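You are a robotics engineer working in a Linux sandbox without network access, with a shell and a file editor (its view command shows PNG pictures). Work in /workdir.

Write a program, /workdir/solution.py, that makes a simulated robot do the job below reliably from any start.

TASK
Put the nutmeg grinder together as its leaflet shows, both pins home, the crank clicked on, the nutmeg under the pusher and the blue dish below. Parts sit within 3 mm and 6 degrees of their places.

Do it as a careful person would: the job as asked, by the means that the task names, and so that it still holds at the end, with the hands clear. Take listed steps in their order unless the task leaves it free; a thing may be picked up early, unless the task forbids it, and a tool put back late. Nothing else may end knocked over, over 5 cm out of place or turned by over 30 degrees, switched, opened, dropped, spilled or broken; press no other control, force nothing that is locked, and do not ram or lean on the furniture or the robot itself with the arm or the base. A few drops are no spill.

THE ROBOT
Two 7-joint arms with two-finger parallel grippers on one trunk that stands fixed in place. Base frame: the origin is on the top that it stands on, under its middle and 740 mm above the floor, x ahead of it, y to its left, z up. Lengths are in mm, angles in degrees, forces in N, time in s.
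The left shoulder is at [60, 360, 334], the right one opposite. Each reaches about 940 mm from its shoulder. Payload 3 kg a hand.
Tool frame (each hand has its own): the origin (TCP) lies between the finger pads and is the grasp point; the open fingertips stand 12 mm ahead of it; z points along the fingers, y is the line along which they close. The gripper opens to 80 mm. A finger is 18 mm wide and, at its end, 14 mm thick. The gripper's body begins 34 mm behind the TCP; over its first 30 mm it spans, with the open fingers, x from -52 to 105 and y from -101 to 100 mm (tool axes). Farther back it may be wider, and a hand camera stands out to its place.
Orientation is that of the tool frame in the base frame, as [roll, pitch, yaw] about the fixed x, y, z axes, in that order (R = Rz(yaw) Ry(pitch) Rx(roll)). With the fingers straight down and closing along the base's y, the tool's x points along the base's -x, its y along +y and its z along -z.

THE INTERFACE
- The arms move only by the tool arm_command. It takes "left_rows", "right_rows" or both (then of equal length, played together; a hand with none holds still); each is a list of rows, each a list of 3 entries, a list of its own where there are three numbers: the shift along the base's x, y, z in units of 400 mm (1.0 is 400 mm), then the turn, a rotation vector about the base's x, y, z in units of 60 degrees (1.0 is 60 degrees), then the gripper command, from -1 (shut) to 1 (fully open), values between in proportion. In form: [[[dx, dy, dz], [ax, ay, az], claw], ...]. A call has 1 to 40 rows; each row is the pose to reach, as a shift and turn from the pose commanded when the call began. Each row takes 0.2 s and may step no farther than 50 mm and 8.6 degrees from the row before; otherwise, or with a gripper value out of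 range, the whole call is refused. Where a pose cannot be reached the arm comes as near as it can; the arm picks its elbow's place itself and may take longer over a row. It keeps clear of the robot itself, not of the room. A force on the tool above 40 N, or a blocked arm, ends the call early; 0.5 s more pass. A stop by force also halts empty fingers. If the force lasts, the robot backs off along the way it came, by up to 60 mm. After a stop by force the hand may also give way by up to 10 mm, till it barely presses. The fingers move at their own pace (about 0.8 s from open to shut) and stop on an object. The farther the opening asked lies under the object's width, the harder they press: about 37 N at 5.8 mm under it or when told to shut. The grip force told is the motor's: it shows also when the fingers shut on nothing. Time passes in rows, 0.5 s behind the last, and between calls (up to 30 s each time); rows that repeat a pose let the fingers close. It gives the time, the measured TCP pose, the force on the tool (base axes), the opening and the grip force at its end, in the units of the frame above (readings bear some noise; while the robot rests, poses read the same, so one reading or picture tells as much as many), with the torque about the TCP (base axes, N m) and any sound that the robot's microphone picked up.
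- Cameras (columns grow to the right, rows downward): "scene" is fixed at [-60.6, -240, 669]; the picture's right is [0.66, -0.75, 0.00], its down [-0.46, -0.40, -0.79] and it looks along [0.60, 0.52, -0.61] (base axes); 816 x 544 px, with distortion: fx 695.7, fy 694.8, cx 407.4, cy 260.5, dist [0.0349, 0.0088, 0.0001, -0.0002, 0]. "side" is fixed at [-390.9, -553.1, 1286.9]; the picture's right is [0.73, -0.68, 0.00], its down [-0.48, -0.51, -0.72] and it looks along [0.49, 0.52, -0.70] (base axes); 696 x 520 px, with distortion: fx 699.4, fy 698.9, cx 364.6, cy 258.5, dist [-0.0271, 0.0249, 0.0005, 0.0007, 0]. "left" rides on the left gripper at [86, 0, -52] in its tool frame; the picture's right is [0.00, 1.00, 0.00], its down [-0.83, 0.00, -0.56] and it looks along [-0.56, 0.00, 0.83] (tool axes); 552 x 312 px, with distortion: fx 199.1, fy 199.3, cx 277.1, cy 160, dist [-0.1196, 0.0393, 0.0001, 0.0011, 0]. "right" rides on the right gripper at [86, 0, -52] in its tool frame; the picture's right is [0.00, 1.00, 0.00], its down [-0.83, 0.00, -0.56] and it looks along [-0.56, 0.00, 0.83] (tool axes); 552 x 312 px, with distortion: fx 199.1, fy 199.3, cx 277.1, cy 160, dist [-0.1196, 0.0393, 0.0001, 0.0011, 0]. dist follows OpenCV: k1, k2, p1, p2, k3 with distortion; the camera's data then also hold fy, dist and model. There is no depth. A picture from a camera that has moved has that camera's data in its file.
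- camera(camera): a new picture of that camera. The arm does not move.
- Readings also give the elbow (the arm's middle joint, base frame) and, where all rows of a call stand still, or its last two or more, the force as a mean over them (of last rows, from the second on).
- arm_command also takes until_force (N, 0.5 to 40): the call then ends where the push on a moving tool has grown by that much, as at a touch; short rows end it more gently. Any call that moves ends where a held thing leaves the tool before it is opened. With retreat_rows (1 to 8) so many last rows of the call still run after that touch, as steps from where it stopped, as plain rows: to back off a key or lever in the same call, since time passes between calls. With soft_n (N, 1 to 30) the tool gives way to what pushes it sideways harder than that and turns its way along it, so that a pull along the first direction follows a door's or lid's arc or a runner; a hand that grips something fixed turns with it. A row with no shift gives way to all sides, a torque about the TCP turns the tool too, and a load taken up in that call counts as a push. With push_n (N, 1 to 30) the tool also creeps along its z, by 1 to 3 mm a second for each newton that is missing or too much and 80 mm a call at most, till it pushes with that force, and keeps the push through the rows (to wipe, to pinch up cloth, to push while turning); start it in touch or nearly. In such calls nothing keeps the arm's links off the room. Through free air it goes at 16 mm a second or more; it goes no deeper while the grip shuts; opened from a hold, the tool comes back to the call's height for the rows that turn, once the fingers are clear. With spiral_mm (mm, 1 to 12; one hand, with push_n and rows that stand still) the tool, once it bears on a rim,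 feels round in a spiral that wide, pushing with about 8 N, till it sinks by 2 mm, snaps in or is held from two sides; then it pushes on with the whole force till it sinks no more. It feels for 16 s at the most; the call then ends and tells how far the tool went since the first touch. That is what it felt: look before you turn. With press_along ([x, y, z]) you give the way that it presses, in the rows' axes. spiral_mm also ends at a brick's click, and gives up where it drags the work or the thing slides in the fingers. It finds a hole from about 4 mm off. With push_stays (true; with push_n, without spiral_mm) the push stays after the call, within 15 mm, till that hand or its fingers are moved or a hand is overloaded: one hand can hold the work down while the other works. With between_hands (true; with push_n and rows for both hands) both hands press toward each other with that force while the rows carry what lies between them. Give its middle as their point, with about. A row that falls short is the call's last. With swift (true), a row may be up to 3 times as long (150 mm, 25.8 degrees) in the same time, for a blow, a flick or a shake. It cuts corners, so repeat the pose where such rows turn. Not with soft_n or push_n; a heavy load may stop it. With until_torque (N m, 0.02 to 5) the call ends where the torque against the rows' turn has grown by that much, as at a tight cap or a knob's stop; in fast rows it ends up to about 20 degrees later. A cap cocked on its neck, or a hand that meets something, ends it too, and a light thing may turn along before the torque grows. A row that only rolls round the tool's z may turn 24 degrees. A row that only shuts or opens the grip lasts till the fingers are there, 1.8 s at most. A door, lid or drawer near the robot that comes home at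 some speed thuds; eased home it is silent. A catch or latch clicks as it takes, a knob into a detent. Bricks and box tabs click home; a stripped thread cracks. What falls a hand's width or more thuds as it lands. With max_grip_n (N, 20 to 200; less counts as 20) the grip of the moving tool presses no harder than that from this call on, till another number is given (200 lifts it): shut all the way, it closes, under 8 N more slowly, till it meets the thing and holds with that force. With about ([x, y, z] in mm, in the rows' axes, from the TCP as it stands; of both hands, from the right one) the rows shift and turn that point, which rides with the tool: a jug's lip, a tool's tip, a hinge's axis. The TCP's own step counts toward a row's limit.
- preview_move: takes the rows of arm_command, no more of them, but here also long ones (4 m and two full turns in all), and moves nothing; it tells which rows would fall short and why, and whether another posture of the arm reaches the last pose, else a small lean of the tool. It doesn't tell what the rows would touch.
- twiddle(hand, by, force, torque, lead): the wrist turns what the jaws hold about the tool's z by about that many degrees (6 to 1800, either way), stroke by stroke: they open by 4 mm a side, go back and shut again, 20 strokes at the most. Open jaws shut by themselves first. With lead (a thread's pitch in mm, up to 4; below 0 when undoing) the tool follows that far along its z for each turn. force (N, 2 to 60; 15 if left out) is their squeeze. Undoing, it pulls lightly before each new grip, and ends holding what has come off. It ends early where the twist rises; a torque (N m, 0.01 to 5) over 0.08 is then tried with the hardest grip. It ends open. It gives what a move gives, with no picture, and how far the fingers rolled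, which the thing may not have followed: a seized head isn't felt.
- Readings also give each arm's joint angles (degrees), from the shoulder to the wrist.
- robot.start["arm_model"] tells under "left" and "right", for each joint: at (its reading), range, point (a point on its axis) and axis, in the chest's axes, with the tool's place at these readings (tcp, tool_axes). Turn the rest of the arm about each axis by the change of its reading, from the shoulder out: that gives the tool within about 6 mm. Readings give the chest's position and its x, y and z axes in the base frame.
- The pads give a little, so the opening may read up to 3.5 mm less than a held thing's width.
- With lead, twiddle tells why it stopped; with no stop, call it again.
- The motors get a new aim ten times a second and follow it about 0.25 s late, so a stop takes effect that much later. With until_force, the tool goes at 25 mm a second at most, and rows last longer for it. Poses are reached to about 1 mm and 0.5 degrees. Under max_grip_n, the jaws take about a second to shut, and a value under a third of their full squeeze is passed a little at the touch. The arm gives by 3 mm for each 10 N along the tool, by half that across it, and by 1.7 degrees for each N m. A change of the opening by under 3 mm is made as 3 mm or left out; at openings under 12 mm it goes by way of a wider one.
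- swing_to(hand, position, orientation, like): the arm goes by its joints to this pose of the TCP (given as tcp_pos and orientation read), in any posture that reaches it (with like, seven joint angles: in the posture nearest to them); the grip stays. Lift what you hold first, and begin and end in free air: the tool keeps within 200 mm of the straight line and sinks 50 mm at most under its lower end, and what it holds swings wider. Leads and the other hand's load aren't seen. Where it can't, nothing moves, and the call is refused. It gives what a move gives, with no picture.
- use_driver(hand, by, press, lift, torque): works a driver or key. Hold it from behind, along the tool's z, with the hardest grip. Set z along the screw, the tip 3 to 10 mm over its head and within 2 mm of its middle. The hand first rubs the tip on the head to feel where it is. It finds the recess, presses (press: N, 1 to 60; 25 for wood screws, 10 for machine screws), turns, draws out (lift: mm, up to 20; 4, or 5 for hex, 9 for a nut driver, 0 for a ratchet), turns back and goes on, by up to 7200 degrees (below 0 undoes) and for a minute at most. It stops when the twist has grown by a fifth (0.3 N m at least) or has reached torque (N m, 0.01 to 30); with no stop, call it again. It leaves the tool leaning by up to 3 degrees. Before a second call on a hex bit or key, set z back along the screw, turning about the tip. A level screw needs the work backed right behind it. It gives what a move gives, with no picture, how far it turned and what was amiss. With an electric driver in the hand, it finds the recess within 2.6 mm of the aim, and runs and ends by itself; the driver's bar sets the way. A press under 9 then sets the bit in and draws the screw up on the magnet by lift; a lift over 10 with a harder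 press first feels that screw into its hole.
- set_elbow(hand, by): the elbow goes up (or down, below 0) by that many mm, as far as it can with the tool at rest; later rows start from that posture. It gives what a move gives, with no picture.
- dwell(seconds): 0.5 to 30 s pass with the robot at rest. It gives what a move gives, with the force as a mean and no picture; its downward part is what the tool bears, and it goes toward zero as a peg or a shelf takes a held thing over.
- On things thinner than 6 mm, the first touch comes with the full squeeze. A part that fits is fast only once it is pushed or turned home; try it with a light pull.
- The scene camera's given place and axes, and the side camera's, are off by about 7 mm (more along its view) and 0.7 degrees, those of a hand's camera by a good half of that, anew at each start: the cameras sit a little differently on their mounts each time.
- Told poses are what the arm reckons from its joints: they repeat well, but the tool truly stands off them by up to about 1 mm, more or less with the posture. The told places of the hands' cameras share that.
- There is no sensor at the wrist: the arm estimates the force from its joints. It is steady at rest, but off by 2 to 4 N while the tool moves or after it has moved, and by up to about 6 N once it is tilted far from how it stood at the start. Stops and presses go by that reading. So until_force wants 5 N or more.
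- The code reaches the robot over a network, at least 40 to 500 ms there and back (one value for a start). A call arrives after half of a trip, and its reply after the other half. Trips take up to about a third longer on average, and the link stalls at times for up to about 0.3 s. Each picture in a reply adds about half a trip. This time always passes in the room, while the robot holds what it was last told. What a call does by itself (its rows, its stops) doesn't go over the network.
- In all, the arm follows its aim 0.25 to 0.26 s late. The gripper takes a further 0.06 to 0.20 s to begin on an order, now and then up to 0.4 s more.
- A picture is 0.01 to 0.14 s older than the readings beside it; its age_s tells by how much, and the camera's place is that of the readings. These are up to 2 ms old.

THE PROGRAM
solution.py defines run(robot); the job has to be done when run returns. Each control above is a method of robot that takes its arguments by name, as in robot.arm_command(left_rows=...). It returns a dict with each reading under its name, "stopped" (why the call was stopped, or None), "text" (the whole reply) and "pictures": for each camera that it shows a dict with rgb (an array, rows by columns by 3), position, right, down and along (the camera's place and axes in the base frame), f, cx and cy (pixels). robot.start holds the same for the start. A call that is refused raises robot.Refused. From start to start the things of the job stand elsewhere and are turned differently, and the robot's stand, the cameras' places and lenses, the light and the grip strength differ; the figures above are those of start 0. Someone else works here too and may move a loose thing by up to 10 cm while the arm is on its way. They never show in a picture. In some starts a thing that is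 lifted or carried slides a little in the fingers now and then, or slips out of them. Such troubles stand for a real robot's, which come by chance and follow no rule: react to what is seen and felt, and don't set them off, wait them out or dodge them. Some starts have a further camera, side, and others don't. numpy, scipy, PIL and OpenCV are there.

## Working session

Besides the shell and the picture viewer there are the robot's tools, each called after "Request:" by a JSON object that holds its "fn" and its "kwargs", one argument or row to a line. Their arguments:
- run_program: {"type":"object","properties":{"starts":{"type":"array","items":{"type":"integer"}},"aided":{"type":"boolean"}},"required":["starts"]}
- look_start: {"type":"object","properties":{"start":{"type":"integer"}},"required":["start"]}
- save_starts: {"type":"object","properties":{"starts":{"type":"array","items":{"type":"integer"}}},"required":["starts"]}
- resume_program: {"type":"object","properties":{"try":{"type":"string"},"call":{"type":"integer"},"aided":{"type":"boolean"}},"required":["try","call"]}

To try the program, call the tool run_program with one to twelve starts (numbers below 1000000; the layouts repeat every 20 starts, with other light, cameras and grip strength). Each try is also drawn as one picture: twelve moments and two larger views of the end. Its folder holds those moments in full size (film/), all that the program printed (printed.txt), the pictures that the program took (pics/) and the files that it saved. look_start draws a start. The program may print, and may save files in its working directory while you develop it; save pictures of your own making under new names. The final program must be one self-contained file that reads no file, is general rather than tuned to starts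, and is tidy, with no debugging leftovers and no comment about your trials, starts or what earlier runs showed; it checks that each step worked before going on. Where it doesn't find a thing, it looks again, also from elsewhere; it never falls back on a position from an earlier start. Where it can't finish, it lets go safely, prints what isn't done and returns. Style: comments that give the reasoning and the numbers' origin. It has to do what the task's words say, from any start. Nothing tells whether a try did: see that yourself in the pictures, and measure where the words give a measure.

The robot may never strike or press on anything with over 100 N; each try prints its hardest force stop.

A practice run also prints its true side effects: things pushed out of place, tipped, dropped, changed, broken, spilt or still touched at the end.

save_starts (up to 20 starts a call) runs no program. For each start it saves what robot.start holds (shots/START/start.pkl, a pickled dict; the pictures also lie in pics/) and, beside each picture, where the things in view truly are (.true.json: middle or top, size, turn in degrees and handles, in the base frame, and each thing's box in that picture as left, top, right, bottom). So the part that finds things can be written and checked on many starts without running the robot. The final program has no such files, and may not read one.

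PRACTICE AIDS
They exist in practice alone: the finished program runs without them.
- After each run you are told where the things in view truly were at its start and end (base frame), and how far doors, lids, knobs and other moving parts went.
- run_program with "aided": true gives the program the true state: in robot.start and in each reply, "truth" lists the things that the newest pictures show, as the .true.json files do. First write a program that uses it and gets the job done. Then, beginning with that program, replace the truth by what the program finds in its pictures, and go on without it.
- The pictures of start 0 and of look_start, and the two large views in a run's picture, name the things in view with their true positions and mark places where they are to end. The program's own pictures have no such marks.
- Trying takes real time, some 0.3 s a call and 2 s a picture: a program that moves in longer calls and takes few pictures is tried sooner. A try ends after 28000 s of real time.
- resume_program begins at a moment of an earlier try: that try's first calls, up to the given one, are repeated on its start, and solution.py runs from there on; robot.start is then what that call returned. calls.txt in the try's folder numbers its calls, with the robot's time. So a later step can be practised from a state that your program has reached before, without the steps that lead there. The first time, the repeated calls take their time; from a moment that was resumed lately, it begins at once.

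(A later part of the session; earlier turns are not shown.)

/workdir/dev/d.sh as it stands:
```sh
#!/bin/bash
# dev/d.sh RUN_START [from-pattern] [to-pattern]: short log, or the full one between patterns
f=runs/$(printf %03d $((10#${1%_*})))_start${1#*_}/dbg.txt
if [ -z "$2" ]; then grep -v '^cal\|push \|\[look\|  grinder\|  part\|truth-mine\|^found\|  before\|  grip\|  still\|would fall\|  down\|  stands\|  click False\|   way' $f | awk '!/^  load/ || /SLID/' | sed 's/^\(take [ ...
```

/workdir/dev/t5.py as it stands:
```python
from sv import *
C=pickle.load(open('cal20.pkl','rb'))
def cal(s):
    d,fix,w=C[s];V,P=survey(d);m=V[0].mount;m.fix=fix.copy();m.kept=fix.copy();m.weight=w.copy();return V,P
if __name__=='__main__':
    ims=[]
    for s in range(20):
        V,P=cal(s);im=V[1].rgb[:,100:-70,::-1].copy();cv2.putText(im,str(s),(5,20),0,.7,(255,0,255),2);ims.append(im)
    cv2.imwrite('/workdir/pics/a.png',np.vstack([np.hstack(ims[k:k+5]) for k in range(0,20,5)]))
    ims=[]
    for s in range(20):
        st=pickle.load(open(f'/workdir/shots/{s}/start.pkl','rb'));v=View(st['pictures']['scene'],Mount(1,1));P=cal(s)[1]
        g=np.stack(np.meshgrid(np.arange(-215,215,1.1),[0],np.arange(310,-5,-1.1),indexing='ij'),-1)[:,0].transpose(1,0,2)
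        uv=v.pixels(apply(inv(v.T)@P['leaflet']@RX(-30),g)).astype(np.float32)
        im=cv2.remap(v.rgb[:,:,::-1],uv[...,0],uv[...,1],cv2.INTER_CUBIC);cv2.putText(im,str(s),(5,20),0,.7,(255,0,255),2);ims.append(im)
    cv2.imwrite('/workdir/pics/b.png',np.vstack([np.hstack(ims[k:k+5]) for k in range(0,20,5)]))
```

```bash
cd /workdir; cat src/e_vision.py src/f_find.py
```

```text
# ---------------------------------------------------------------------------
# Seeing: the parts' edges are drawn into pictures, and poses are moved till they lie on the edges there
# ---------------------------------------------------------------------------


def hidden(P, tri):
    """Which points lie over 1 mm behind one of the triangles; both are given in the camera's frame."""
    a, b, c = tri[:, 0], tri[:, 1], tri[:, 2]
    n = np.cross(b - a, c - a)
    depth = (n * a).sum(1)
    a, b, c, n, depth = (v[depth < 0] for v in (a, b, c, n, depth))
    Q = P - unit(P)
    inside = (Q @ np.cross(a, b).T <= 0) & (Q @ np.cross(b, c).T <= 0) & (Q @ np.cross(c, a).T <= 0)
    return (inside & (Q @ n.T < depth)).any(1)


def facing(edges, eye):
    """Which edge points may show from an eye in their own frame: those on the outline, and sharp ones."""
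    sight = unit(eye - edges[:, :3])
    one, two = (edges[:, 6:9] * sight).sum(1), (edges[:, 9:12] * sight).sum(1)
    return ((one > 0) != (two > 0)) | ((edges[:, 12] > 0) & (np.maximum(one, two) > 0.1))


class Mount:
    """How far a camera sits off its told place, and how well that is known."""

    def __init__(self, mm=4.0, degrees=0.5):    # a hand camera's errors as the robot's description gives them
        self.fix = np.zeros(6)
        self.kept = np.zeros(6)
        self.weight = self.at_first = np.diag(1 / np.array([mm, mm, 2 * mm, degrees, degrees, degrees]) ** 2)

    def forget(self):
        """Makes ready for a fit to the same pictures again, which must not count twice."""
        self.kept, self.weight = np.zeros(6), self.at_first


class View:
    """A hand's picture with its camera, the tool's pose, the fingers' opening and what they hold."""

    def __init__(self, picture, mount, tool, width, load=()):
        axes = np.stack([picture["right"], picture["down"], picture["along"]], 1)
        self.told = pose(picture["position"], Rotation.from_matrix(axes).as_matrix())
        self.mount, self.tool, self.width = mount, tool, width
        self.own = np.zeros(6)      # what this picture alone is off by, as the arm is in this posture
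        self.f = np.array([picture["f"], picture.get("fy", picture["f"])])
        self.c = np.array([picture["cx"], picture["cy"]])
        self.dist = np.array(picture.get("dist", np.zeros(5)), float)
        self.rgb = np.asarray(picture["rgb"])
        self.size = np.array(self.rgb.shape[1::-1])
        self.image = cv2.GaussianBlur(self.rgb.astype(np.float32), (0, 0), 0.6)
        self.fingers = [(finger_shape(width), tool)]
        # What rides with the hand must not be mistaken for things in the room, so a margin round it is left out.
        self.free = np.pad(np.ones(self.size[::-1] - 4, np.uint8), 2)
        for shape, T in [*self.fingers, *load]:
            for corners in self.pixels(apply(inv(self.T) @ T, shape.tri)):
                cv2.fillConvexPoly(self.free, corners.astype(np.int32), 0)
        self.free = cv2.erode(self.free, np.ones((11, 11)))

    @property
    def T(self):
        return self.told @ twist(self.mount.fix + self.own)

    def pixels(self, Q):
        """Where points in the camera's frame lie in the picture."""
        z = np.maximum(Q[..., 2], 1e-3)
        x, y = np.clip(Q[..., 0] / z, -3, 3), np.clip(Q[..., 1] / z, -3, 3)
        k1, k2, p1, p2, k3 = self.dist
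        r2 = x * x + y * y
        g = 1 + r2 * (k1 + r2 * (k2 + r2 * k3))
        return np.stack([x * g + 2 * p1 * x * y + p2 * (r2 + 2 * x * x),
                         y * g + p1 * (r2 + 2 * y * y) + 2 * p2 * x * y], -1) * self.f + self.c

    def outline(self, shape, T, others=(), held=False):
        """The edge points of a shape that show: in its frame, in the picture, and the way across each."""
        to_camera = inv(self.T)
        C, e = to_camera @ T, shape.edges
        Q = apply(C, e[:, :3])
        uv = self.pixels(Q)
        inside = (Q[:, 2] > 20) & (uv > 3).all(1) & (uv < self.size - 4).all(1)
        i = np.nonzero(inside & facing(e, inv(C)[:3, 3]))[0]
        i = i[held | (self.free[uv[i, 1].astype(int), uv[i, 0].astype(int)] > 0)]
        for other, S in [(shape, T), *self.fingers, *others]:
            if len(i):
                tri = apply(to_camera @ S, other.tri)
                corners = self.pixels(tri.reshape(-1, 3))
                k = ((uv[i] > corners.min(0) - 3) & (uv[i] < corners.max(0) + 3)).all(1)
                if k.any():
                    k[k] = hidden(Q[i[k]], tri)
                    i = i[~k]
        along = unit(self.pixels(Q[i] + 0.5 * e[i, 3:6] @ C[:3, :3].T) - uv[i])
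        return e[i, :3], uv[i], np.c_[-along[:, 1], along[:, 0]]

    def profiles(self, uv, across, span):
        """The colour's change across each edge point, every half pixel: as it is, and evened for brightness."""
        steps = np.arange(-span - 0.5, span + 0.51, 0.5)
        colour = 0
        for aside in (-1, 0, 1):
            X = (uv + aside * across[:, ::-1] * [1, -1])[:, None] + across[:, None] * steps[:, None]
            X = X.astype(np.float32)
            colour = colour + cv2.remap(self.image, X[..., 0], X[..., 1], cv2.INTER_CUBIC,
                                        borderMode=cv2.BORDER_REPLICATE) / 3
        raw = np.linalg.norm(colour[:, 2:] - colour[:, :-2], axis=2)
        return steps[1:-1], raw, raw * np.sqrt(100 / (np.abs(colour[:, 1:-1]).mean(2) + 10))

    def match(self, uv, across, reach, near):
        """How far the picture's edge lies from each point, and the weight of that finding.

        Single points would snap to the wrong one of two close edges, so the whole outline first votes
        on a common shift of up to `reach` pixels; each point then takes the edge `near` that."""
        steps, raw, strength = self.profiles(uv, across, reach + 2 * near + 0.5)
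        rows, voted = np.arange(len(uv)), np.zeros(len(uv))
        if reach:
            shifts = np.mgrid[-reach:reach + 0.1:0.5, -reach:reach + 0.1:0.5].reshape(2, -1)
            shifts = shifts[:, np.hypot(*shifts) <= reach]
            at = np.rint((across @ shifts - steps[0]) * 2).astype(int)
            votes = (strength / (strength + 10))[rows[:, None], at].sum(0)
            voted = across @ shifts[:, (votes * (1 - 0.1 * (np.hypot(*shifts) / reach) ** 2)).argmax()]
        before, top, after = raw[:, :-2], raw[:, 1:-1], raw[:, 2:]
        steps, strength = steps[1:-1], strength[:, 1:-1]
        peak = (top > before) & (top >= after) & (strength > 2)
        j = (peak * np.minimum(strength, 25) ** 0.7 * np.exp(-0.5 * ((steps - voted[:, None]) / near) ** 2)).argmax(1)
        before, top, after, peak, strength = (v[rows, j] for v in (before, top, after, peak, strength))
        offset = steps[j] + 0.25 * (before - after) / np.minimum(before - 2 * top + after, -1e-6)
        weight = peak * strength / (strength + 6) / (1 + ((offset - voted) / near) ** 2) ** 2
        return np.where(peak, offset, 0), weight


class Body:
    """Parts that move as one in a fit. `sigma` tells how far (mm, degrees) it may lie from T along and
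    about the axes of `axes`; 0 fixes it. With `held`, poses are given in the tool frame."""

    def __init__(self, parts, T, sigma, axes=EYE4, held=False):
        self.parts, self.start, self.axes, self.held = parts, T, axes, held
        self.weight = 1 / np.maximum(np.array(sigma, float), 1e-4) ** 2
        self.move = np.zeros(6)
        self.score, self.points, self.spread = 0.0, 0, np.array(sigma, float)

    @property
    def T(self):
        return self.start @ self.axes @ twist(self.move) @ inv(self.axes)

    def seen_from(self, view):
        return view.tool @ self.T if self.held else self.T


# Errors of neighbouring edge points go together, so each counts as if it were 1.5 pixels unsure.
PIXEL_WEIGHT = 1 / 1.5 ** 2
# From posture to posture the told tool pose is off by some tenths of a mm.
POSTURE_WEIGHT = 1 / np.array([0.25, 0.25, 0.25, 0.05, 0.05, 0.05]) ** 2
FINE = ((0, 1.5), (0, 1.0), (0, 1.0))


def fit(bodies, views, reaches=(4, 2), screens=(), learn=False):
    """Moves bodies, and camera mounts as far as they are unsure, till the edges agree (Gauss-Newton).

    `screens` are further things that may hide them. With `learn`, the mounts keep what was found."""
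    mounts = list({id(v.mount): v.mount for v in views}.values())
    items = bodies + mounts + views
    at = {id(item): np.arange(6) + 6 * k for k, item in enumerate(items)}
    for reach, near in [(r, 1.5) for r in reaches] + list(FINE):
        H, g = np.zeros((6 * len(items),) * 2), np.zeros(6 * len(items))
        for body in bodies:
            body.score, body.points = 0.0, 0
        for view in views:
            shown = [(body, SHAPES[name], body.seen_from(view) @ S) for body in bodies for name, S in body.parts]
            for body in bodies:
                found = [(T, *view.outline(shape, T, [s[1:] for s in shown if s[2] is not T] + list(screens), body.held))
                         for owner, shape, T in shown if owner is body]
                if sum(len(f[1]) for f in found) < 8:
                    continue
                W = np.vstack([apply(T, P) for T, P, _, _ in found])
                uv, across = np.vstack([f[2] for f in found]), np.vstack([f[3] for f in found])
                offset, weight = view.match(uv, across, reach, near)
                body.score += weight.sum()
                body.points += len(weight)
                camera, frame = view.T, body.seen_from(view) @ body.axes
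                Q = apply(inv(camera), W)
                G = np.stack([((view.pixels(Q + 0.01 * d) - uv) * across).sum(1) / 0.01 for d in np.eye(3)], 1)
                by_camera = -np.c_[G, np.radians(np.cross(Q, G))]
                G = G @ camera[:3, :3].T @ frame[:3, :3]
                by_body = np.c_[G, np.radians(np.cross(apply(inv(frame), W), G))]
                J = np.c_[by_body, by_camera, by_camera]
                k = np.r_[at[id(body)], at[id(view.mount)], at[id(view)]]
                H[np.ix_(k, k)] += J.T @ (J * weight[:, None]) * PIXEL_WEIGHT
                g[k] += J.T @ (weight * offset) * PIXEL_WEIGHT
        priors = ([(np.diag(b.weight), b.move) for b in bodies] + [(m.weight, m.fix - m.kept) for m in mounts]
                  + [(np.diag(POSTURE_WEIGHT), v.own) for v in views])
        for item, (weight, value) in zip(items, priors):
            H[np.ix_(at[id(item)], at[id(item)])] += weight
            g[at[id(item)]] -= weight @ value
        unsure = np.linalg.inv(H)
        step = unsure @ g
        for item, value in zip(items, [b.move for b in bodies] + [m.fix for m in mounts] + [v.own for v in views]):
            value += step[at[id(item)]]
    for body in bodies:
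        body.score /= max(body.points, 1)
        body.spread = np.sqrt(np.diag(unsure)[at[id(body)]])
    for mount in mounts:
        if learn:
            mount.kept, mount.weight = mount.fix.copy(), np.linalg.inv(unsure[np.ix_(at[id(mount)], at[id(mount)])])
        mount.fix = mount.kept.copy()
    for view in views:
        view.own[:] = 0


# ---------------------------------------------------------------------------
# Finding: pictures are laid onto level slices over the table, where a part's edges agree at their height
# ---------------------------------------------------------------------------

CELL, LEVEL = 2.5, 5.0      # mm across and up; a picture from 350 mm has 1.8 mm a pixel


def tints(image):
    """How red, blue, dark grey and pale each pixel is, from 0 to 1. Ratios hold in any light; wood, which
    is nearest to red, has more green than blue."""
    r, g, b = np.moveaxis(image, -1, 0)
    total = r + g + b + 30
    grey = (0.13 - np.abs(r - b) / total) / 0.05
    return np.clip([((r - 2 * g + b) / total - 0.05) / 0.1, ((b - r) / total - 0.03) / 0.08,
                    np.minimum(grey, (450 - total) / 100), np.minimum(grey + 0.5, (total - 300) / 100)], 0, 1)


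RED, BLUE, DARK, PALE = range(4)
# Points inside a part, with the colour that is seen there from any side.
PAINT = {
    "base": [(DARK, x, y, 14) for x in (-55, 0, 55) for y in (-35, 35)],
    "pin": [(RED, 0, 0, -11)],
    "drum": [(RED, 23 * np.cos(a), 23 * np.sin(a), 2) for a in range(6)],
    "crank": [(RED, 0, 0, 11), (DARK, 55.5, 0, -14)],
    "chute": [(RED, x, y, 21) for x in (-14, 14) for y in (-14, 14)],
    "dish": [(BLUE, x, y, 10) for x in (-12, 12) for y in (-12, 12)],
    "leaflet": [(PALE, x, 6, 15) for x in range(-195, 196, 30)],
}


class Slices:
    """What some views show of a patch of the table, slice by slice.

    An edge is a complex number whose angle is twice the edge's: so its two sides count alike, while
    edges that cross, as in clutter, cancel. `slack` (mm) widens the edges for cameras that are unsure."""

    def __init__(self, views, low, high, slack):
        self.views, self.low, self.slack, self.done = views, np.array(low, float), slack, {}
        self.grid = np.stack(np.meshgrid(np.arange(low[0], high[0], CELL), np.arange(low[1], high[1], CELL), [0.0]),
                             -1)[:, :, 0]

    def __getitem__(self, level):
        if level not in self.done:
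            edges, colours, count = 0, 0, 0.5       # half a blank view, so that one view alone counts less
            for view in self.views:
                Q = apply(inv(view.T), self.grid + UP * level * LEVEL)
                u, v = np.moveaxis(view.pixels(Q).astype(np.float32), -1, 0)
                image = cv2.remap(view.image, u, v, cv2.INTER_LINEAR, borderMode=cv2.BORDER_REPLICATE)
                seen = cv2.remap(view.free, u, v, cv2.INTER_NEAREST) * (Q[..., 2] > 20)
                slope = (cv2.Sobel(image, -1, 1, 0) + 1j * cv2.Sobel(image, -1, 0, 1)) / 8
                edge = (slope * slope).sum(2) * 100 / (image.mean(2) + 10)
                size = np.sqrt(np.abs(edge)) + 1e-6
                edges, colours, count = edges + seen * edge / size / (size + 8), colours + seen * tints(image), count + seen
            layers = np.stack([edges.real, edges.imag, *colours]) / count
            self.done[level] = [cv2.GaussianBlur(a.astype(np.float32), (0, 0), self.slack / CELL) for a in layers]
        return self.done[level]

    def gather(self, terms):
        """For each place of a thing, the weighted sum of layers at points that go with it."""
        total = np.zeros(self.grid.shape[:2], np.float32)
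        rows, columns = total.shape
        for layer, weight, (x, y, z) in terms:
            i, j = int(round(y / CELL)), int(round(x / CELL))
            if abs(i) < rows and abs(j) < columns:
                part = total[max(-i, 0):rows - max(i, 0), max(-j, 0):columns - max(j, 0)]
                part += weight * self[int(round(z / LEVEL))][layer][max(i, 0):rows + min(i, 0), max(j, 0):columns + min(j, 0)]
        return total

    def guesses(self, name, lying, period, count, taken):
        """The likeliest poses of a part that rests as `lying` does; it looks the same every `period` degrees."""
        shape, eye = SHAPES[name], TR(0, 0, 400) @ RX(180)
        C = inv(eye) @ lying
        e = shape.edges[facing(shape.edges, inv(C)[:3, 3])]
        e = e[~hidden(apply(C, e[:, :3]), apply(C, shape.tri))]
        P, d = apply(lying, e[:, :3]), e[:, 3:6] @ lying[:3, :3].T
        keep = np.nonzero((np.abs(d[:, 2]) < 0.9) & (P[:, 2] < 100))[0]
        keep = np.random.default_rng(0).permutation(keep)[:90]
        P, across = P[keep], -unit(d[keep, :2]).view(complex)[:, 0] ** 2
        paint = np.array(PAINT.get(name.strip("12"), np.zeros((0, 4))))
        # From one turn to the next, the farthest point goes by two cells.
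        yaws = np.linspace(0, period, int(np.radians(period) * np.hypot(*P.T[:2]).max() / (2 * CELL)) + 1, False)
        best, best_yaw = np.full(self.grid.shape[:2], -1.0), np.zeros(self.grid.shape[:2])
        for yaw in yaws:
            Q, w = apply(RZ(yaw), P), across * np.exp(2j * np.radians(yaw)) / len(P)
            score = self.gather([(0, float(a.real), p) for a, p in zip(w, Q)] + [(1, float(a.imag), p) for a, p in zip(w, Q)])
            if len(paint):
                spots = apply(RZ(yaw) @ lying, paint[:, 1:])
                score *= self.gather([(2 + int(c), 1 / len(paint), p) for c, p in zip(paint[:, 0], spots)])
            best_yaw[score > best] = yaw
            best = np.maximum(best, score)
        i, j = np.nonzero((best >= cv2.dilate(best, np.ones((7, 7)))) & (best > 0.05))
        order = np.argsort(-best[i, j])[:60]
        found = [(best[i[k], j[k]], pose(self.grid[i[k], j[k]]) @ RZ(best_yaw[i[k], j[k]]) @ lying) for k in order]
        # Two things cannot fill the same room.
        points = np.vstack([shape.edges[::5, :3]] + [S[:3, 3] for S, _, _ in shape.solids])
        points = np.c_[points, np.zeros(len(points))]
        return [(score, T) for score, T in found if distance(placed(T[None], points), taken)[0] > -5][:count]


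def on_side(height, length):
    """A part with its z level, along y, and its middle over the origin."""
    return TR(0, 0, height) @ RX(-90) @ TR(0, 0, -length / 2)


# How each part can rest on the table, the way it is laid out first, and the degrees after which it looks
# the same again. Pins and drum come on the rest.
LYING = {
    "base": [(EYE4, 360)], "leaflet": [(EYE4, 360)],
    "dish": [(EYE4, 1)],
    "chute": [(EYE4, 90), (on_side(18, 42), 180)],
    "crank": [(on_side(14, 0) @ RZ(a) @ TR(-28, 0, 0), 360) for a in (180, 0)],
    "housing": [(EYE4, 360)] + [(on_side(h, 93) @ RZ(a), 360) for h, a in ((28, 0), (28, 180), (25, 90), (29, 270))],
    "pin1": [(on_side(19, 27), 360), (on_side(9, 27), 360)],
    "pin2": [(on_side(19, 27), 360), (on_side(9, 27), 360)],
    "drum": [(on_side(39, 88) @ RZ(90), 360), (on_side(24, 88) @ RZ(90), 360), (EYE4, 1)],
    "column": [(EYE4, 90), (on_side(15, 80), 180)],
    "pusher": [(EYE4, 90), (on_side(14, 60), 360)],
    "nutmeg": [(EYE4, 1)],
}
# Share of an outline that lies on edges: a part that is there gets 0.42 to 0.8, clutter mostly under 0.35.
SURE, LIKELY, ABSENT = 0.46, 0.38, 0.3


def others(places, *names):
    return [(SHAPES[name], T) for name, T in places.items() if name not in names]


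def resting(name, T, mm, degrees, loose=0.0):
    """A part that may have slid on what it rests on; a `loose` one may also lie higher or aslant."""
    middle = apply(T, SHAPES[name].tri.mean((0, 1)))
    yaw = 0 if name in ("dish", "nutmeg") else degrees
    return Body([(name, EYE4)], T, (mm, mm, loose, 2 * loose, 2 * loose, yaw), axes=inv(T) @ pose(middle))


def hole_contrast(T, views, screens):
    """How much darker than their faces the column's pin holes look, if it stands at T."""
    spots = np.array([[x, 0, z] for x, z in ((0, 0), (1, 0), (-1, 0), (0, 1), (0, -1), (7, 0), (-7, 0), (0, 7), (0, -7))])
    total, weights = 0.0, 0.01
    for view in views:
        to_camera = inv(view.T)
        for side in (1, -1):
            for z in (12.7, 66.8):
                Q = apply(to_camera @ T, spots + [0, side * 14.8, z])
                squarely = -side * unit(Q[0]) @ (to_camera @ T)[:3, 1]
                u, v = np.clip(view.pixels(Q), 0, view.size - 1).T.astype(np.float32)
                if (squarely > 0.2 and view.free[v.astype(int), u.astype(int)].all()
                        and not any(hidden(Q[:1], apply(to_camera @ S, shape.tri))[0] for shape, S in screens)):
                    grey = cv2.remap(view.image, u[None], v[None], cv2.INTER_LINEAR)[0].mean(1)
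                    weight = squarely * (200 / Q[0, 2]) ** 2
                    total, weights = total + weight * (1 - grey[:5].mean() / grey[5:].mean()), weights + weight
    return total / weights


def fitted(name, T, views, screens, mm, loose=0.0):
    """A resting part fitted from about T. What its outline hardly tells is settled by trying each way:
    where the housing's mouth is, and which of the column's faces have the holes."""
    upright = abs(T[2, 2]) > 0.9
    bodies = [resting(name, T @ RZ(a), mm, 8, loose) for a in range(0, 360, 90 if name == "housing" and upright else 360)]
    for body in bodies:
        fit([body], views, (mm * 200 / np.mean([gap(view.T, T)[0] for view in views]) // 0.5 * 0.5 + 1,), screens)
    body = max(bodies, key=lambda body: body.score)
    if name == "column" and hole_contrast(body.T @ RZ(90), views, screens) > hole_contrast(body.T, views, screens) + 0.03:
        body.start, body.axes = body.start @ RZ(90), RZ(-90) @ body.axes
    return body


def find(name, slices, places, anyhow=False):
    """The pose of a part in the slices, or None. `places` are the other things; with `anyhow` it may have
    fallen over."""
    views, screens = slices.views, others(places, name)
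    taken = solids_of(places, but=[name, "rest"] if name in ("pin1", "pin2", "drum") else [name])
    guesses = [guess for lying, period in LYING[name][:None if anyhow else 1]
               for guess in slices.guesses(name, lying, period, 12, taken)]
    best = None
    for k, (_, T) in enumerate(sorted(guesses, key=lambda guess: -guess[0])):
        body = fitted(name, T, views, screens, 2 * slices.slack + 1, 2 * anyhow)
        if body.points > 30 and body.score > (best.score if best else LIKELY):
            best = body
        if best and best.score > SURE and k >= 4 * anyhow:
            break
    return best and best.T


def rest_under(places):
    """The rest is wood on wood and shows badly, but at first the pins and the drum lie on it: their middles
    at (-65, -15), (-15, -15) and (60, 0)."""
    pins = (apply(places["pin1"], [0, 0, 13.5]) + apply(places["pin2"], [0, 0, 13.5])) / 2
    x, y, _ = apply(places["drum"], [0, 0, 44])
    return TR(x, y, 0) @ RZ(np.degrees(np.arctan2(y - pins[1], x - pins[0]) - np.arctan2(15, 100))) @ TR(-60, 0, 0)
```

```bash
cd /workdir; cat src/c_kin.py src/d_space.py; cat dev/t9.py dev/why.py
```

```text
# ---------------------------------------------------------------------------
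# Arm kinematics
# ---------------------------------------------------------------------------

# Link lengths as robot.start["arm_model"] gives them: shoulder to elbow, the elbow's offset, elbow to
# wrist, the wrist's offset, and from there to the TCP.
UPPER, CRANKED, FORE, WRIST, TOOL = 316.0, 82.5, 384.0, 88.0, 207.0
JOINT_ROOM = 2.0        # degrees that every planned pose keeps from the joints' ends
LINK_A, LINK_B = np.hypot(UPPER, CRANKED), np.hypot(FORE, CRANKED)


class Chain:
    """One arm's joints. Poses are planned with joint 3 at zero, which is the posture with the elbow on top."""

    def __init__(self, start, hand):
        model = start["arm_model"][hand]
        self.shoulder = np.array(start["chest position"]) + model["point"][0]
        self.limits = np.array(model["range"], float)
        # The two arms are mirror images: their rolling joints count the opposite way.
        self.sign = float(np.sign(model["axis"][0][2]))

    def frames(self, q):
        """Frames of elbow, wrist (before and after its bend) and tool for a stack of joint readings."""
        q = np.asarray(q, float)
        s = self.sign
        elbow = (pose(self.shoulder) @ RZ(s * q[..., 0]) @ RY(q[..., 1]) @ RZ(s * q[..., 2])
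                 @ TR(CRANKED, 0, UPPER))
        fore = elbow @ RY(q[..., 3]) @ TR(-CRANKED, 0, FORE) @ RZ(s * q[..., 4])
        wrist = fore @ RY(q[..., 5])
        tool = wrist @ TR(-WRIST, 0, TOOL) @ RZ(s * q[..., 6])
        return elbow, fore, wrist, tool

    def solve(self, T, swivel=False):
        """Joint readings for a stack of tool poses, and the degrees left to the nearest joint's end.

        Joint 7 is swept: each value fixes the wrist point, and so the forearm. Where the wrist's
        bending axis stands square to that forearm, the chain closes."""
        T = np.asarray(T, float).reshape(-1, 4, 4)
        sweep = np.linspace(*self.limits[6], 42)
        miss = self._close(T[:, None], sweep[None])[1]
        i, j = np.nonzero(miss[:, :-1] * miss[:, 1:] <= 0)
        q7 = sweep[j] + (sweep[1] - sweep[0]) * miss[i, j] / (miss[i, j] - miss[i, j + 1] + 1e-12)
        q = self._close(T[i], q7)[0]
        # With the forearm rolled over and the wrist bent backward, the arm would not get there by itself.
        room = np.nan_to_num(np.minimum.reduce([self.room(q), 125 - np.abs(q[:, 4]), q[:, 5] - 5]), nan=-99.0)
        rank = np.minimum(room, 0) * 100 - np.abs(q[:, 4])
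        best, left = np.zeros((len(T), 7)), np.full(len(T), -99.0)
        order = np.argsort(np.nan_to_num(rank, nan=-1e9))
        best[i[order]], left[i[order]] = q[order], room[order]
        # Close to its own foot the elbow can't fold enough. Swivelled toward the other arm, it need not.
        k = np.nonzero(swivel & (left < 2 * JOINT_ROOM) & (left > -30) & (best[:, 3] > 150))[0]
        if len(k):
            turns = np.arange(-120, 121, 3)
            q = self._swivelled(T[k, None], best[k, 6:] + turns)
            room = np.nan_to_num(np.minimum.reduce([self.room(q), 125 - np.abs(q[..., 4]), q[..., 5] - 5]), nan=-99.0)
            aside = (self.frames(q)[0] - self.frames(best[k, None])[0])[..., 1, 3] * np.sign(self.shoulder[1])
            good = (room > 3 * JOINT_ROOM) & (aside < 0)
            i = np.nonzero(good.any(1))[0]
            j = np.where(good, np.abs(turns), 999).argmin(1)[i]
            best[k[i]], left[k[i]] = q[i, j], room[i, j]
        return best, left

    def room(self, q):
        room = np.minimum(q - self.limits[:, 0], self.limits[:, 1] - q)
        # The elbow is straight at 27 degrees (its two offsets), which ends the reach before its limit does.
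        return np.minimum(room.min(-1), q[..., 3] - 35)

    def _wrist(self, T, q7):
        """The wrist's axes, and its point as seen from the shoulder."""
        a = np.radians(self.sign * q7)[..., None]
        z = T[..., :3, 2] + 0 * a
        x = T[..., :3, 0] * np.cos(a) - T[..., :3, 1] * np.sin(a)
        y = T[..., :3, 1] * np.cos(a) + T[..., :3, 0] * np.sin(a)
        return x, y, z, T[..., :3, 3] - TOOL * z + WRIST * x - self.shoulder

    def _close(self, T, q7):
        x, y, z, w = self._wrist(T, q7)
        d = np.linalg.norm(w, axis=-1)
        with np.errstate(invalid="ignore"):
            lift = np.arccos((d * d + LINK_A ** 2 - LINK_B ** 2) / (2 * d * LINK_A))
            bend = np.arccos((d * d - LINK_A ** 2 - LINK_B ** 2) / (2 * LINK_A * LINK_B))
        q1 = np.arctan2(w[..., 1], w[..., 0])
        q2 = np.arccos(w[..., 2] / d) - lift - np.arctan2(CRANKED, UPPER)
        q4 = bend + np.arctan2(CRANKED, UPPER) + np.arctan2(CRANKED, FORE)
        fore = np.stack([np.sin(q2 + q4) * np.cos(q1), np.sin(q2 + q4) * np.sin(q1), np.cos(q2 + q4)], -1)
        side = np.stack([-np.sin(q1), np.cos(q1), 0 * q1], -1)
        q5 = np.arctan2((np.cross(side, y) * fore).sum(-1), (side * y).sum(-1))
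        q6 = np.arctan2((np.cross(fore, z) * y).sum(-1), (fore * z).sum(-1))
        s = self.sign
        q = np.degrees(np.stack([s * q1, q2, 0 * q1, q4, s * q5, q6, 0 * q1], -1))
        q[..., 6] = q7
        return q, (fore * y).sum(-1)

    def _swivelled(self, T, q7):
        """Joint readings with joint 3 free. The wrist's distance from the shoulder fixes the elbow's bend, and
        the forearm stands square to the wrist's bending axis."""
        def dot(u, v):
            return (u * v).sum(-1, keepdims=True)

        x, y, z, w = self._wrist(T, q7)
        with np.errstate(invalid="ignore"):
            q4 = (np.arccos((dot(w, w) - LINK_A ** 2 - LINK_B ** 2) / (2 * LINK_A * LINK_B))
                  + np.arctan2(CRANKED, UPPER) + np.arctan2(CRANKED, FORE))
            across = CRANKED * np.cos(q4) - UPPER * np.sin(q4) - CRANKED     # w in the forearm's frame
            along = CRANKED * np.sin(q4) + UPPER * np.cos(q4) + FORE
            q6 = np.arccos(along / np.hypot(dot(w, x), dot(w, z))) - np.arctan2(dot(w, x), dot(w, z))
        fore_z = z * np.cos(q6) - x * np.sin(q6)
        fore_x = (w - along * fore_z) / across
        fore_y = np.cross(fore_z, fore_x)
        q5 = np.arctan2(dot(np.cross(fore_y, y), fore_z), dot(fore_y, y))
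        upper = fore_z * np.cos(q4) - fore_x * np.sin(q4)
        # The upper arm may count as leaning forward or back; the way with less roll in joint 3 is taken.
        forward = np.where(dot(np.cross(UP, upper), fore_y) < 0, -1, 1)
        side = unit(np.cross(UP, upper)) * forward
        q1, q2 = np.arctan2(-side[..., :1], side[..., 1:2]), forward * np.arccos(np.clip(upper[..., 2:], -1, 1))
        q3 = np.arctan2(dot(np.cross(side, fore_y), upper), dot(side, fore_y))
        s = self.sign
        return np.concatenate([np.degrees(np.concatenate([s * q1, q2, s * q3, q4, s * q5, q6], -1)), q7[..., None]], -1)


# ---------------------------------------------------------------------------
# Clearance: the moving arm is a set of balls, what it may hit a set of blocks and cylinders
# ---------------------------------------------------------------------------


def skin(low, high, step, margin):
    """Balls of radius `margin` all over a block's surface."""
    axes = [np.linspace(a, b, int(np.ceil(abs(b - a) / step)) + 1) for a, b in zip(low, high)]
    P = np.stack(np.meshgrid(*axes), -1).reshape(-1, 3)
    P = P[(np.isclose(P, low) | np.isclose(P, high)).any(1)]
    return np.c_[P, np.full(len(P), margin)]


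def rod(a, b, radius, n):
    return np.c_[np.linspace(a, b, n), np.full(n, radius)]


def placed(T, balls):
    """Balls as they lie at each pose of a stack."""
    out = np.empty(T.shape[:-2] + balls.T.shape, np.float32)
    out[..., :3, :], out[..., 3, :] = T[..., :3, :3] @ balls.T[:3] + T[..., :3, 3:], balls.T[3]
    return np.swapaxes(out, -1, -2)


# The gripper's body narrows toward the fingers; the camera stands out on its +x side and a plug on its
# -x side. Each keeps 4 mm of air.
HAND = np.vstack([skin((-22, -101, -60), (22, 101, -34), 13, 4), rod((0, -78, -78), (0, 78, -78), 37, 9),
                  skin((-52, -16, -100), (-30, 16, -44), 14, 4),
                  skin((64, -21, -72), (105, 21, -34), 14, 4), rod((30, 0, -95), (70, 0, -65), 16, 4),
                  rod((0, 0, -120), (0, 0, -150), 52, 2), rod((30, 30, -135), (-30, 30, -135), 50, 3),
                  rod((30, -30, -135), (-30, -30, -135), 50, 3)])
WRIST_LINK = np.vstack([rod((-WRIST, 0, 50), (-WRIST, 0, -35), 58, 3), rod((-WRIST, 0, 0), (0, 0, 0), 62, 3)])
FOREARM = np.vstack([rod((0, 0, -270), (0, 0, 0), 68, 6), rod((0, -65, -90), (0, -65, 0), 55, 3),
                     rod((0, 65, -90), (0, 65, 0), 55, 3)])
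ELBOW = np.vstack([rod((0, -50, 0), (0, 50, 0), 72, 3), rod((-CRANKED, 0, -150), (-CRANKED, 0, -60), 70, 2)])
SHOULDER = np.vstack([rod((0, -55, 0), (0, 55, 0), 68, 3), rod((0, 0, 60), (0, 0, 110), 68, 2)])


@lru_cache(maxsize=200)
def finger_balls(width):
    """Fingers are 18 mm wide and 14 mm thick at the tip, and thicker toward the body."""
    half = np.vstack([skin((-9, width / 2, -8), (9, width / 2 + 14, 12), 7, 1),
                      skin((-10, width / 2 + 4, -34), (10, width / 2 + 24, -18), 10, 1.5)])
    return np.vstack([half, half * [1, -1, 1, 1]])


def load_balls(name, T):
    """A carried part, T being its pose in the tool frame."""
    return np.vstack([placed(T @ S, skin(-half, half, 14, 1)) for S, half, _ in SHAPES[name].solids])


def solids_of(places, but=()):
    return [(T @ S, half, is_round) for name, T in places.items() if name not in but
            for S, half, is_round in SHAPES[name].solids]


def distance(balls, solids, far=40.0, table=True):
    """The least distance (`far` at most) from each set of balls in a stack to the solids and the table."""
    balls = np.ascontiguousarray(np.swapaxes(balls, 1, 2))
    P, radius = balls[:, :3], balls[:, 3:]
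    low, high = (P - radius).min(2), (P + radius).max(2)
    least = np.minimum(low[:, 2], far) if table else np.full(len(balls), float(far))
    if solids:
        T, half = (np.array([solid[k] for solid in solids], np.float32) for k in (0, 1))
        extent = (np.abs(T[:, :3, :3]) @ half[..., None])[..., 0] + far
        near = ((low[:, None] < T[:, :3, 3] + extent) & (high[:, None] > T[:, :3, 3] - extent)).all(2)
        for k in np.nonzero(near.any(0))[0]:
            i = near[:, k]
            x, y, z = np.abs(T[k, :3, :3].T @ (P[i] - T[k, :3, 3:])).swapaxes(0, 1)
            if solids[k][2]:
                x, y = np.sqrt(x * x + y * y), 0 * y
            x, y, z = x - half[k, 0], y - half[k, 1], z - half[k, 2]
            inside = np.minimum(np.maximum(np.maximum(x, y), z), 0)
            outside = np.sqrt(np.maximum(x, 0) ** 2 + np.maximum(y, 0) ** 2 + np.maximum(z, 0) ** 2)
            least[i] = np.minimum(least[i], (outside + inside - radius[i, 0]).min(1))
    return least.astype(float)
from t5 import *
import time,types
def world(s):
    P=truth_places([t for t in pickle.load(open(C[s][0]+'/truth.pkl','rb')) if t['centre'][0]>100]);P['housing']=P['housing']@TR(2,0,0)
    st=pickle.load(open(f'/workdir/shots/{s}/start.pkl','rb'));job=types.SimpleNamespace(robot=types.SimpleNamespace(start=st),reply=st,places=P)
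    L,R=Arm(job,'left',PARKING['left']),Arm(job,'right',PARKING['right']);L.other,R.other=R,L
    return P,L,R
def desc(p):
    if not p:return 'NONE'
    T=p.goal.pose@p.grasp;t=np.degrees(np.arccos(-T[2,2].clip(-1,1)))
    return "R"*(p.arm.hand=="right")+f"{p.margin:.0f}/t{t:.0f}"+(f"/s{p.goal.short}" if p.goal.cost and p.goal.short else'')
def sim(s,P,L,R):
    t=time.time();A=(L,R);S=plan_site(A,P);o=[f'{s} {time.time()-t:.0f}s base {P["base"][:2,3].round()} {yaw_of(P["base"]):.0f}']
    def fix(doable,site,tag):
        for _ in range(5):
            if doable(P):return True
            t=time.time();p=plan_aside(A,doable,P,list(SEATS),site);o.append(f'[{tag}: {p and p.name} {desc(p)} {p and p.goal.pose[:2,3].round()} {time.time()-t:.0f}s]')
            if not p:return False
            P[p.name]=p.goal.pose
    if S is not None and fix(lambda P:plan_shift(A,'base',S,P),S,'base'):
        o.append(f'-> {S[:2,3].round()} {yaw_of(S):.0f} {desc(plan_shift(A,"base",S,P))}');P['base']=S
    for n in SEATS:fix(lambda P:lack(A,[n],P)<UNDOABLE,P['base'],n)
    for n in SEATS:
        st=built_up_to(n,P);p=plan_step(A,n,st);o.append(n[:4]+' '+desc(p))
    print(' '.join(o),flush=True)
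if __name__=='__main__':
  for s in map(int,sys.argv[1:]):sim(s,*world(s))
from t9 import *
import collections
def cause(arm,Ts,width,P,name):
    """least margin and its cause for each choice; Ts list of stacks"""
    n=len(Ts[0]);out=[(99,'')]*n
    def upd(v,c):
        for i in range(n):
            if v[i]<out[i][0]:out[i]=(v[i],c if isinstance(c,str) else c[i])
    for s,T in enumerate(Ts):
        q,room=arm.chain.solve(T);lim=np.minimum(q-arm.chain.limits[:,0],arm.chain.limits[:,1]-q)
        upd(room-JOINT_ROOM,['noIK' if r<=-99 else f'q{l.argmin()+1}' if l.min()<=r+1e-6 else 'qx' for r,l in zip(room,lim)])
        ok=room>0;H=placed(T,HAND);F=placed(T,finger_balls(width));LK=arm.links(q)
        groups={k:solids_of({k:v}) for k,v in P.items() if k!=name};groups['other']=arm.other.as_solids(arm.other.parked);groups['table']=[]
        if 'leaflet' in groups:groups['wall']=groups['leaflet'][1:];groups['leaflet']=groups['leaflet'][:1]
        for k,S in groups.items():
            tb=k=='table';upd(distance(H,S,table=tb),'H-'+k);upd(4*distance(F,S,table=tb),'F-'+k);upd(np.where(ok,distance(LK,S,table=tb),99),'L-'+k)
        upd(distance(H,arm.pedestals(),table=False),'H-ped')
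    return out
def why(arm,name,P,top=4):
    tab=[g for g in GRASPS[kind(name)] if distance(placed(g[0][None],HAND),SHAPES[name].solids,table=False)[0]>0];G=np.array([g[0] for g in tab]);w=max(g[1] for g in tab)
    al=P[name]@np.array(ALIKE.get(kind(name),[EYE4]));T=(al[:,None]@G).reshape(-1,4,4)
    pick=cause(arm,[T,T@TR(0,0,-BACK),TR(0,0,LIFT)@T],min(w+GAPE,80),P,name);pick=[(m,c) if S[2,2]<-.2 else(-99,'up') for (m,c),S in zip(pick,T)]
    bp=[max(pick[j::len(G)]) for j in range(len(G))]
    put=[max(x) for x in zip(*[cause(arm,[g.pose@G,pose(entry(g))@g.pose@G,g.pose@G@TR(0,0,-BACK)],w+SLACKEN,P,name) for g in goals_for(name,P)])]
    t=lambda j:round(np.degrees(np.arccos(-(P[name]@G[j])[2,2].clip(-1,1))))
    f=lambda x:f'{x[0]:.0f} {x[1]}'
    print(' ',arm.hand,name,P[name][:2,3].round(),'pick:',[(j,t(j),f(bp[j])) for j in sorted(range(len(G)),key=lambda j:-bp[j][0])[:top]])
    print('      put:',[(j,t(j),f(put[j])) for j in sorted(range(len(G)),key=lambda j:-put[j][0])[:top]])
    print('      both:',[(j,t(j),f(bp[j]),f(put[j])) for j in sorted(range(len(G)),key=lambda j:-min(bp[j][0],put[j][0]))[:top]])
if __name__=='__main__':
  for a in sys.argv[1:]:
    s,name=a.split(':')[:2];P,L,R=world(int(s));print(a,'base',P['base'][:2,3].round(),round(yaw_of(P['base'])),'leaflet',P['leaflet'][:2,3].round())
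    if a.count(':')>1:x,y,t=map(float,a.split(':')[2].split(','));P['base']=TR(x,y,0)@RZ(t)
    P=built_up_to(name,P)
    for arm in(L,R):
        why(arm,name,P,3)
        if name=='crank':
            print('      pushes',len(plan_pushes(arm.other,'drum',P,0)))
```

```bash
cd /workdir; cat dev/t27.py; cat dev/sub.py; cat dev/build.py; cat dev/res.py; dev/d.sh 41_0 | tail -12
```

```text
from lg import *
import re
for run in sys.argv[1:]:
    L=load(run);r,s=run.split('_');txt=open(f'/workdir/runs/{int(r):03d}_start{s}/dbg.txt').read()
    tr={int(m[0]):np.array(m[1].split(),float) for m in re.findall(r'\[look (\d+) [^\n]*\n  load[^\n]*\n[^\n]*truth in tool \[([^\]]*)\]',txt)}
    ref=None;prev=None
    for i,(tag,v,P) in enumerate(L):
        if not v.load:
            prev=None;continue
        if prev!=v.load:
            _,uv,ac=v.outline(SHAPES[v.load],P[v.load],others(P,v.load),True)
            o,w=v.match(uv,ac,3,1.5);k=w>0.3;uv0=(uv+o[:,None]*ac)[k];ac=ac[k];w0=v.match(uv0,ac,0,0.7)[1]
            prev=v.load;t0=tr.get(i);lev=np.abs(ac[:,1])>0.7
            print(f'\n{run} {i} {v.load} n={len(uv0)}/{lev.sum()}:',end='');n=0
        elif i in tr and n<6:
            o,w=v.match(uv0,ac,0,0.7);ok=(np.abs(o)<0.6)&(w>0.15);n+=1
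            print(f' {ok.mean():.2f}/{ok[lev].mean():.2f}'+('*' if t0 is not None and np.linalg.norm(tr[i]-t0)>2.5 else ''),end='')
def sub(f,*pairs):
    s=open('/workdir/src/'+f).read()
    for a,b in pairs:
        assert s.count(a)==1,(f,a,s.count(a))
        s=s.replace(a,b)
    open('/workdir/src/'+f,'w').write(s)
def cut(f,start,end,new):
    s=open('/workdir/src/'+f).read();assert s.count(start)==1,(start,s.count(start));a=s.index(start);b=s.index(end,a) if end else len(s)
    open('/workdir/src/'+f,'w').write(s[:a]+new+s[b:])
import sys,glob,os,re
os.chdir('/workdir')
s=''.join(open(p).read() for p in sorted(glob.glob('src/*.py')))
clean=re.sub(r"(?m)^ *dbg\w*\(.*\n","",s).replace("    finally:\n","")
open('dev/core.py','w').write(clean)
if os.environ.get('FINAL'):open('solution.py','w').write(clean)
else:open('solution.py','w').write(s+''.join('\n\n'+open(e).read() for e in ['dev/aid.py','dev/dbg.py']+sys.argv[1:]))
# python3 dev/res.py RUN_START CALL  -> dev/state.py with resumed(robot)
import sys,pickle,glob,os,numpy as np
r,s=sys.argv[1].split('_');n=int(sys.argv[2]);d=f'/workdir/runs/{int(r):03d}_start{s}'
st=pickle.load(open(f'/workdir/shots/{int(s)%20}/start.pkl','rb'))
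if os.path.exists(d+'/states.pkl'):
    S=pickle.load(open(d+'/states.pkl','rb'));x=S.get(n+1,S[n])
    for a,b in zip(x['arms'],S[n]['arms']):a['opening']=b['opening']
    x['job']['calls']=n
else:
    L=[l for l in pickle.load(open(d+'/log.pkl','rb')) if int(l[0].split()[0])<=n];tag,pic,tool,w,places,ld,grip,fix=L[-1]
    W=np.diag(1/np.array([.2,.2,.3,.06,.06,.06])**2);fx=sorted({tuple(l[7]) for l in L[12:]},key=lambda f:f!=tuple(fix));hand=sys.argv[3]
    arms=[dict(mount=dict(fix=np.array(f),kept=np.array(f),weight=W)) for f in fx];arms[0].update(load=ld,grip=grip,taken=grip,held_width=w,opening=0.)
    x=dict(job=dict(places=places,calls=n),arms=arms if hand=='left' else arms[::-1])
x['model']=st['arm_model']
open('/workdir/dev/state.py','w').write(f"""STATE=pickle.loads(bytes.fromhex('{pickle.dumps(x).hex()}'))
def resumed(robot):
    robot.start.setdefault('arm_model',STATE['model']);robot.start.setdefault('chest position',[0,0,334])
    j=Job(robot);vars(j).update(STATE['job'])
    for a,b in zip(j.arms,STATE['arms']):
        b=dict(b);vars(a.mount).update(b.pop('mount'));vars(a).update(b)
    return j
""")
TROUBLE nutmeg the right arm did not get where it was sent (out of reach) 503 |  # 504 right hand out of reach, approached as far as the arm can: row 10 (row 10: the arm would meet the other arm; short by 8.0 mm and 1.0 degrees)
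TROUBLE nutmeg the right arm did not get where it was sent (out of reach) 504
take nutmeg left 1.6 48 | load nutmeg [ 0.   0.1 -0.  -0.  -0.   0. ] 0.42 27 loose [-0.8  0.   0.1 -0.   9.7  0. ] 0.53 20.0 SLID | peck 0 False 0.2 | seen nutmeg 0.0 [0. 0.] 874.0 | seen nutmeg 0.42 [1.  0.3] 881.3
done nutmeg [1.  0.3] 881.3
TROUBLE pusher the hands have no room for it 588
TROUBLE pusher the hands have no room for it 604
TROUBLE pusher the hands have no room for it 621
TROUBLE pusher the hands have no room for it 637
take pusher left 0.6 0 | peck 0 False -1.5
TROUBLE pusher the pusher met no seat 686
TROUBLE pusher the hands have no room for it 714
cpu 68
```

```bash
cd /workdir; dev/d.sh 41_0 "^done chute" "^take nutmeg" | head -60; sed -n 495,506p runs/041_start0/calls.txt | cut -c1-200
```

```text
done chute [1.8 0.5] 640.0
take nutmeg right 3.2 48 [228.5, 290.6, 16.9] [180.0, 10.0, -30.0] -> [403.6, 351.8, 211.9] [179.8, 9.8, -121.3]
495 726.4 s arm_command
496 727.2 s set_elbow
497 727.3 s camera
498 732.9 s arm_command
499 737.7 s arm_command
500 738.9 s set_elbow
501 741.0 s arm_command
502 741.1 s camera
503 742.2 s arm_command
504 746.3 s arm_command
505 750.2 s arm_command
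506 754.0 s arm_command
```

```bash
cd /workdir; grep -n "" runs/041_start0/dbg.txt | sed -n '/done chute/,/take nutmeg left/p' | cut -c1-220 | grep -v 'still\|look' | head -40
```

```text
474:done chute [1.8 0.5] 640.0
475:take nutmeg right 3.2 48 [228.5, 290.6, 16.9] [180.0, 10.0, -30.0] -> [403.6, 351.8, 211.9] [179.8, 9.8, -121.3]
477:  before [ 1.  -0.4  0.  -0.  -0.   0. ] 0.53 32
478:  grip 20.0 [-0.8 -0.7  0.7]
480:  load nutmeg [ 0.1  0.2  0.1 -0.   0.  -0. ] 0.48 24 loose [-0.4  0.1  0.  -0.2  9.9  0. ] 0.54 20.0 
481:     truth-mine [-0.5  0.4 -0.2] truth in tool [-0.6 -0.3  6.5]
482:   way right 8 60
484:  load nutmeg [ 0.1  0.2  0.1 -0.   0.  -0. ] 0.48 24 loose [-0.3  0.1 -0.2 -0.2  9.8  0. ] 0.54 20.0 
485:     truth-mine [0.1 0.7 0.2] truth in tool [-0.6  0.1  6. ]
486:  grinder [ 0.7 -0.6 -0.  -0.  -0.   0.1] 0.52 1024
487:     truth-mine base [-0.2  0.3 -0. ]
488:  part chute [-0.   0.1 -0.1 -0.4 -0.2  0.1] 0.66 151
489:     truth-mine chute [-0.7 -0.  -0.4]
491:  load nutmeg [-0.   0.1 -0.  -0.   0.  -0. ] 0.49 24 loose [ 0.4  0.2  0.2 -0.2 -9.8 -0. ] 0.52 20.0 
492:     truth-mine [-0.4  0.5  0.3] truth in tool [-0.4  0.4  5.8]
493:  grinder [-0.1  0.   0.  -0.  -0.   0. ] 0.52 980
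494:     truth-mine base [-0.1  0.3 -0. ]
495:  part chute [-0.1  0.1 -0.  -0.1 -0.1  0. ] 0.67 100
496:     truth-mine chute [-0.5 -0.1 -0.4]
498:  load nutmeg [ 0.1  0.2  0.2 -0.   0.   0. ] 0.46 24 loose [ 0.8  0.2  0.5 -0.2 -9.6 -0. ] 0.51 20.0 
499:     truth-mine [-0.4  0.6  0.3] truth in tool [-0.3  0.5  5.9]
500:  grinder [ 0. -0.  0. -0. -0. -0.] 0.53 979
501:     truth-mine base [-0.1  0.3 -0. ]
502:  part chute [-0.   0.1 -0.  -0.  -0.1 -0. ] 0.67 99
503:     truth-mine chute [-0.4 -0.1 -0.4]
505:  load nutmeg [ 0.   0.1  0.1 -0.   0.  -0. ] 0.37 24 loose [ -0.4   0.2   1.6  -0.2 -19.9  -0. ] 0.46 20.0 SLID
506:     truth-mine [-1.4 -1.1  0.6] truth in tool [-1.   0.5  6.4]
507:TROUBLE nutmeg the nutmeg has slid in the fingers 474
517:   way right 3 55
519:  load nutmeg [-0.   0.1 -0.1 -0.  -0.  -0. ] 0.5 24 loose [-0.5  0.1 -0.6 -0.2  9.9  0. ] 0.51 20.0 
520:     truth-mine [-1.   0.2 -0.3] truth in tool [-1.1 -0.4  6. ]
521:   # 503 right hand out of reach, approached as far as the arm can: row 2 (row 2: the arm would meet the other arm; short by 4.0 mm and 5.0 degrees)
522:TROUBLE nutmeg the right arm did not get where it was sent (out of reach) 503
523:   way right 3 74
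524:   # 504 right hand out of reach, approached as far as the arm can: row 10 (row 10: the arm would meet the other arm; short by 8.0 mm and 1.0 degrees)
525:TROUBLE nutmeg the right arm did not get where it was sent (out of reach) 504
536:  load nutmeg [ 0.   0.1  0.  -0.   0.  -0. ] 0.44 24 loose [-0.5  0.2 -0.4 -0.2  9.6  0. ] 0.42 20.0 
537:     truth-mine [-0.9  0.3 -0.5] truth in tool [-0.8  0.3  6.7]
538:  down [289.0, 231.7, -0.1] [0.1, -0.2, 74.8] [-0.7  0.2  2. ]
540:  stands [-0.1  0.5  0.  -0.  -0.   0. ] 0.57
```

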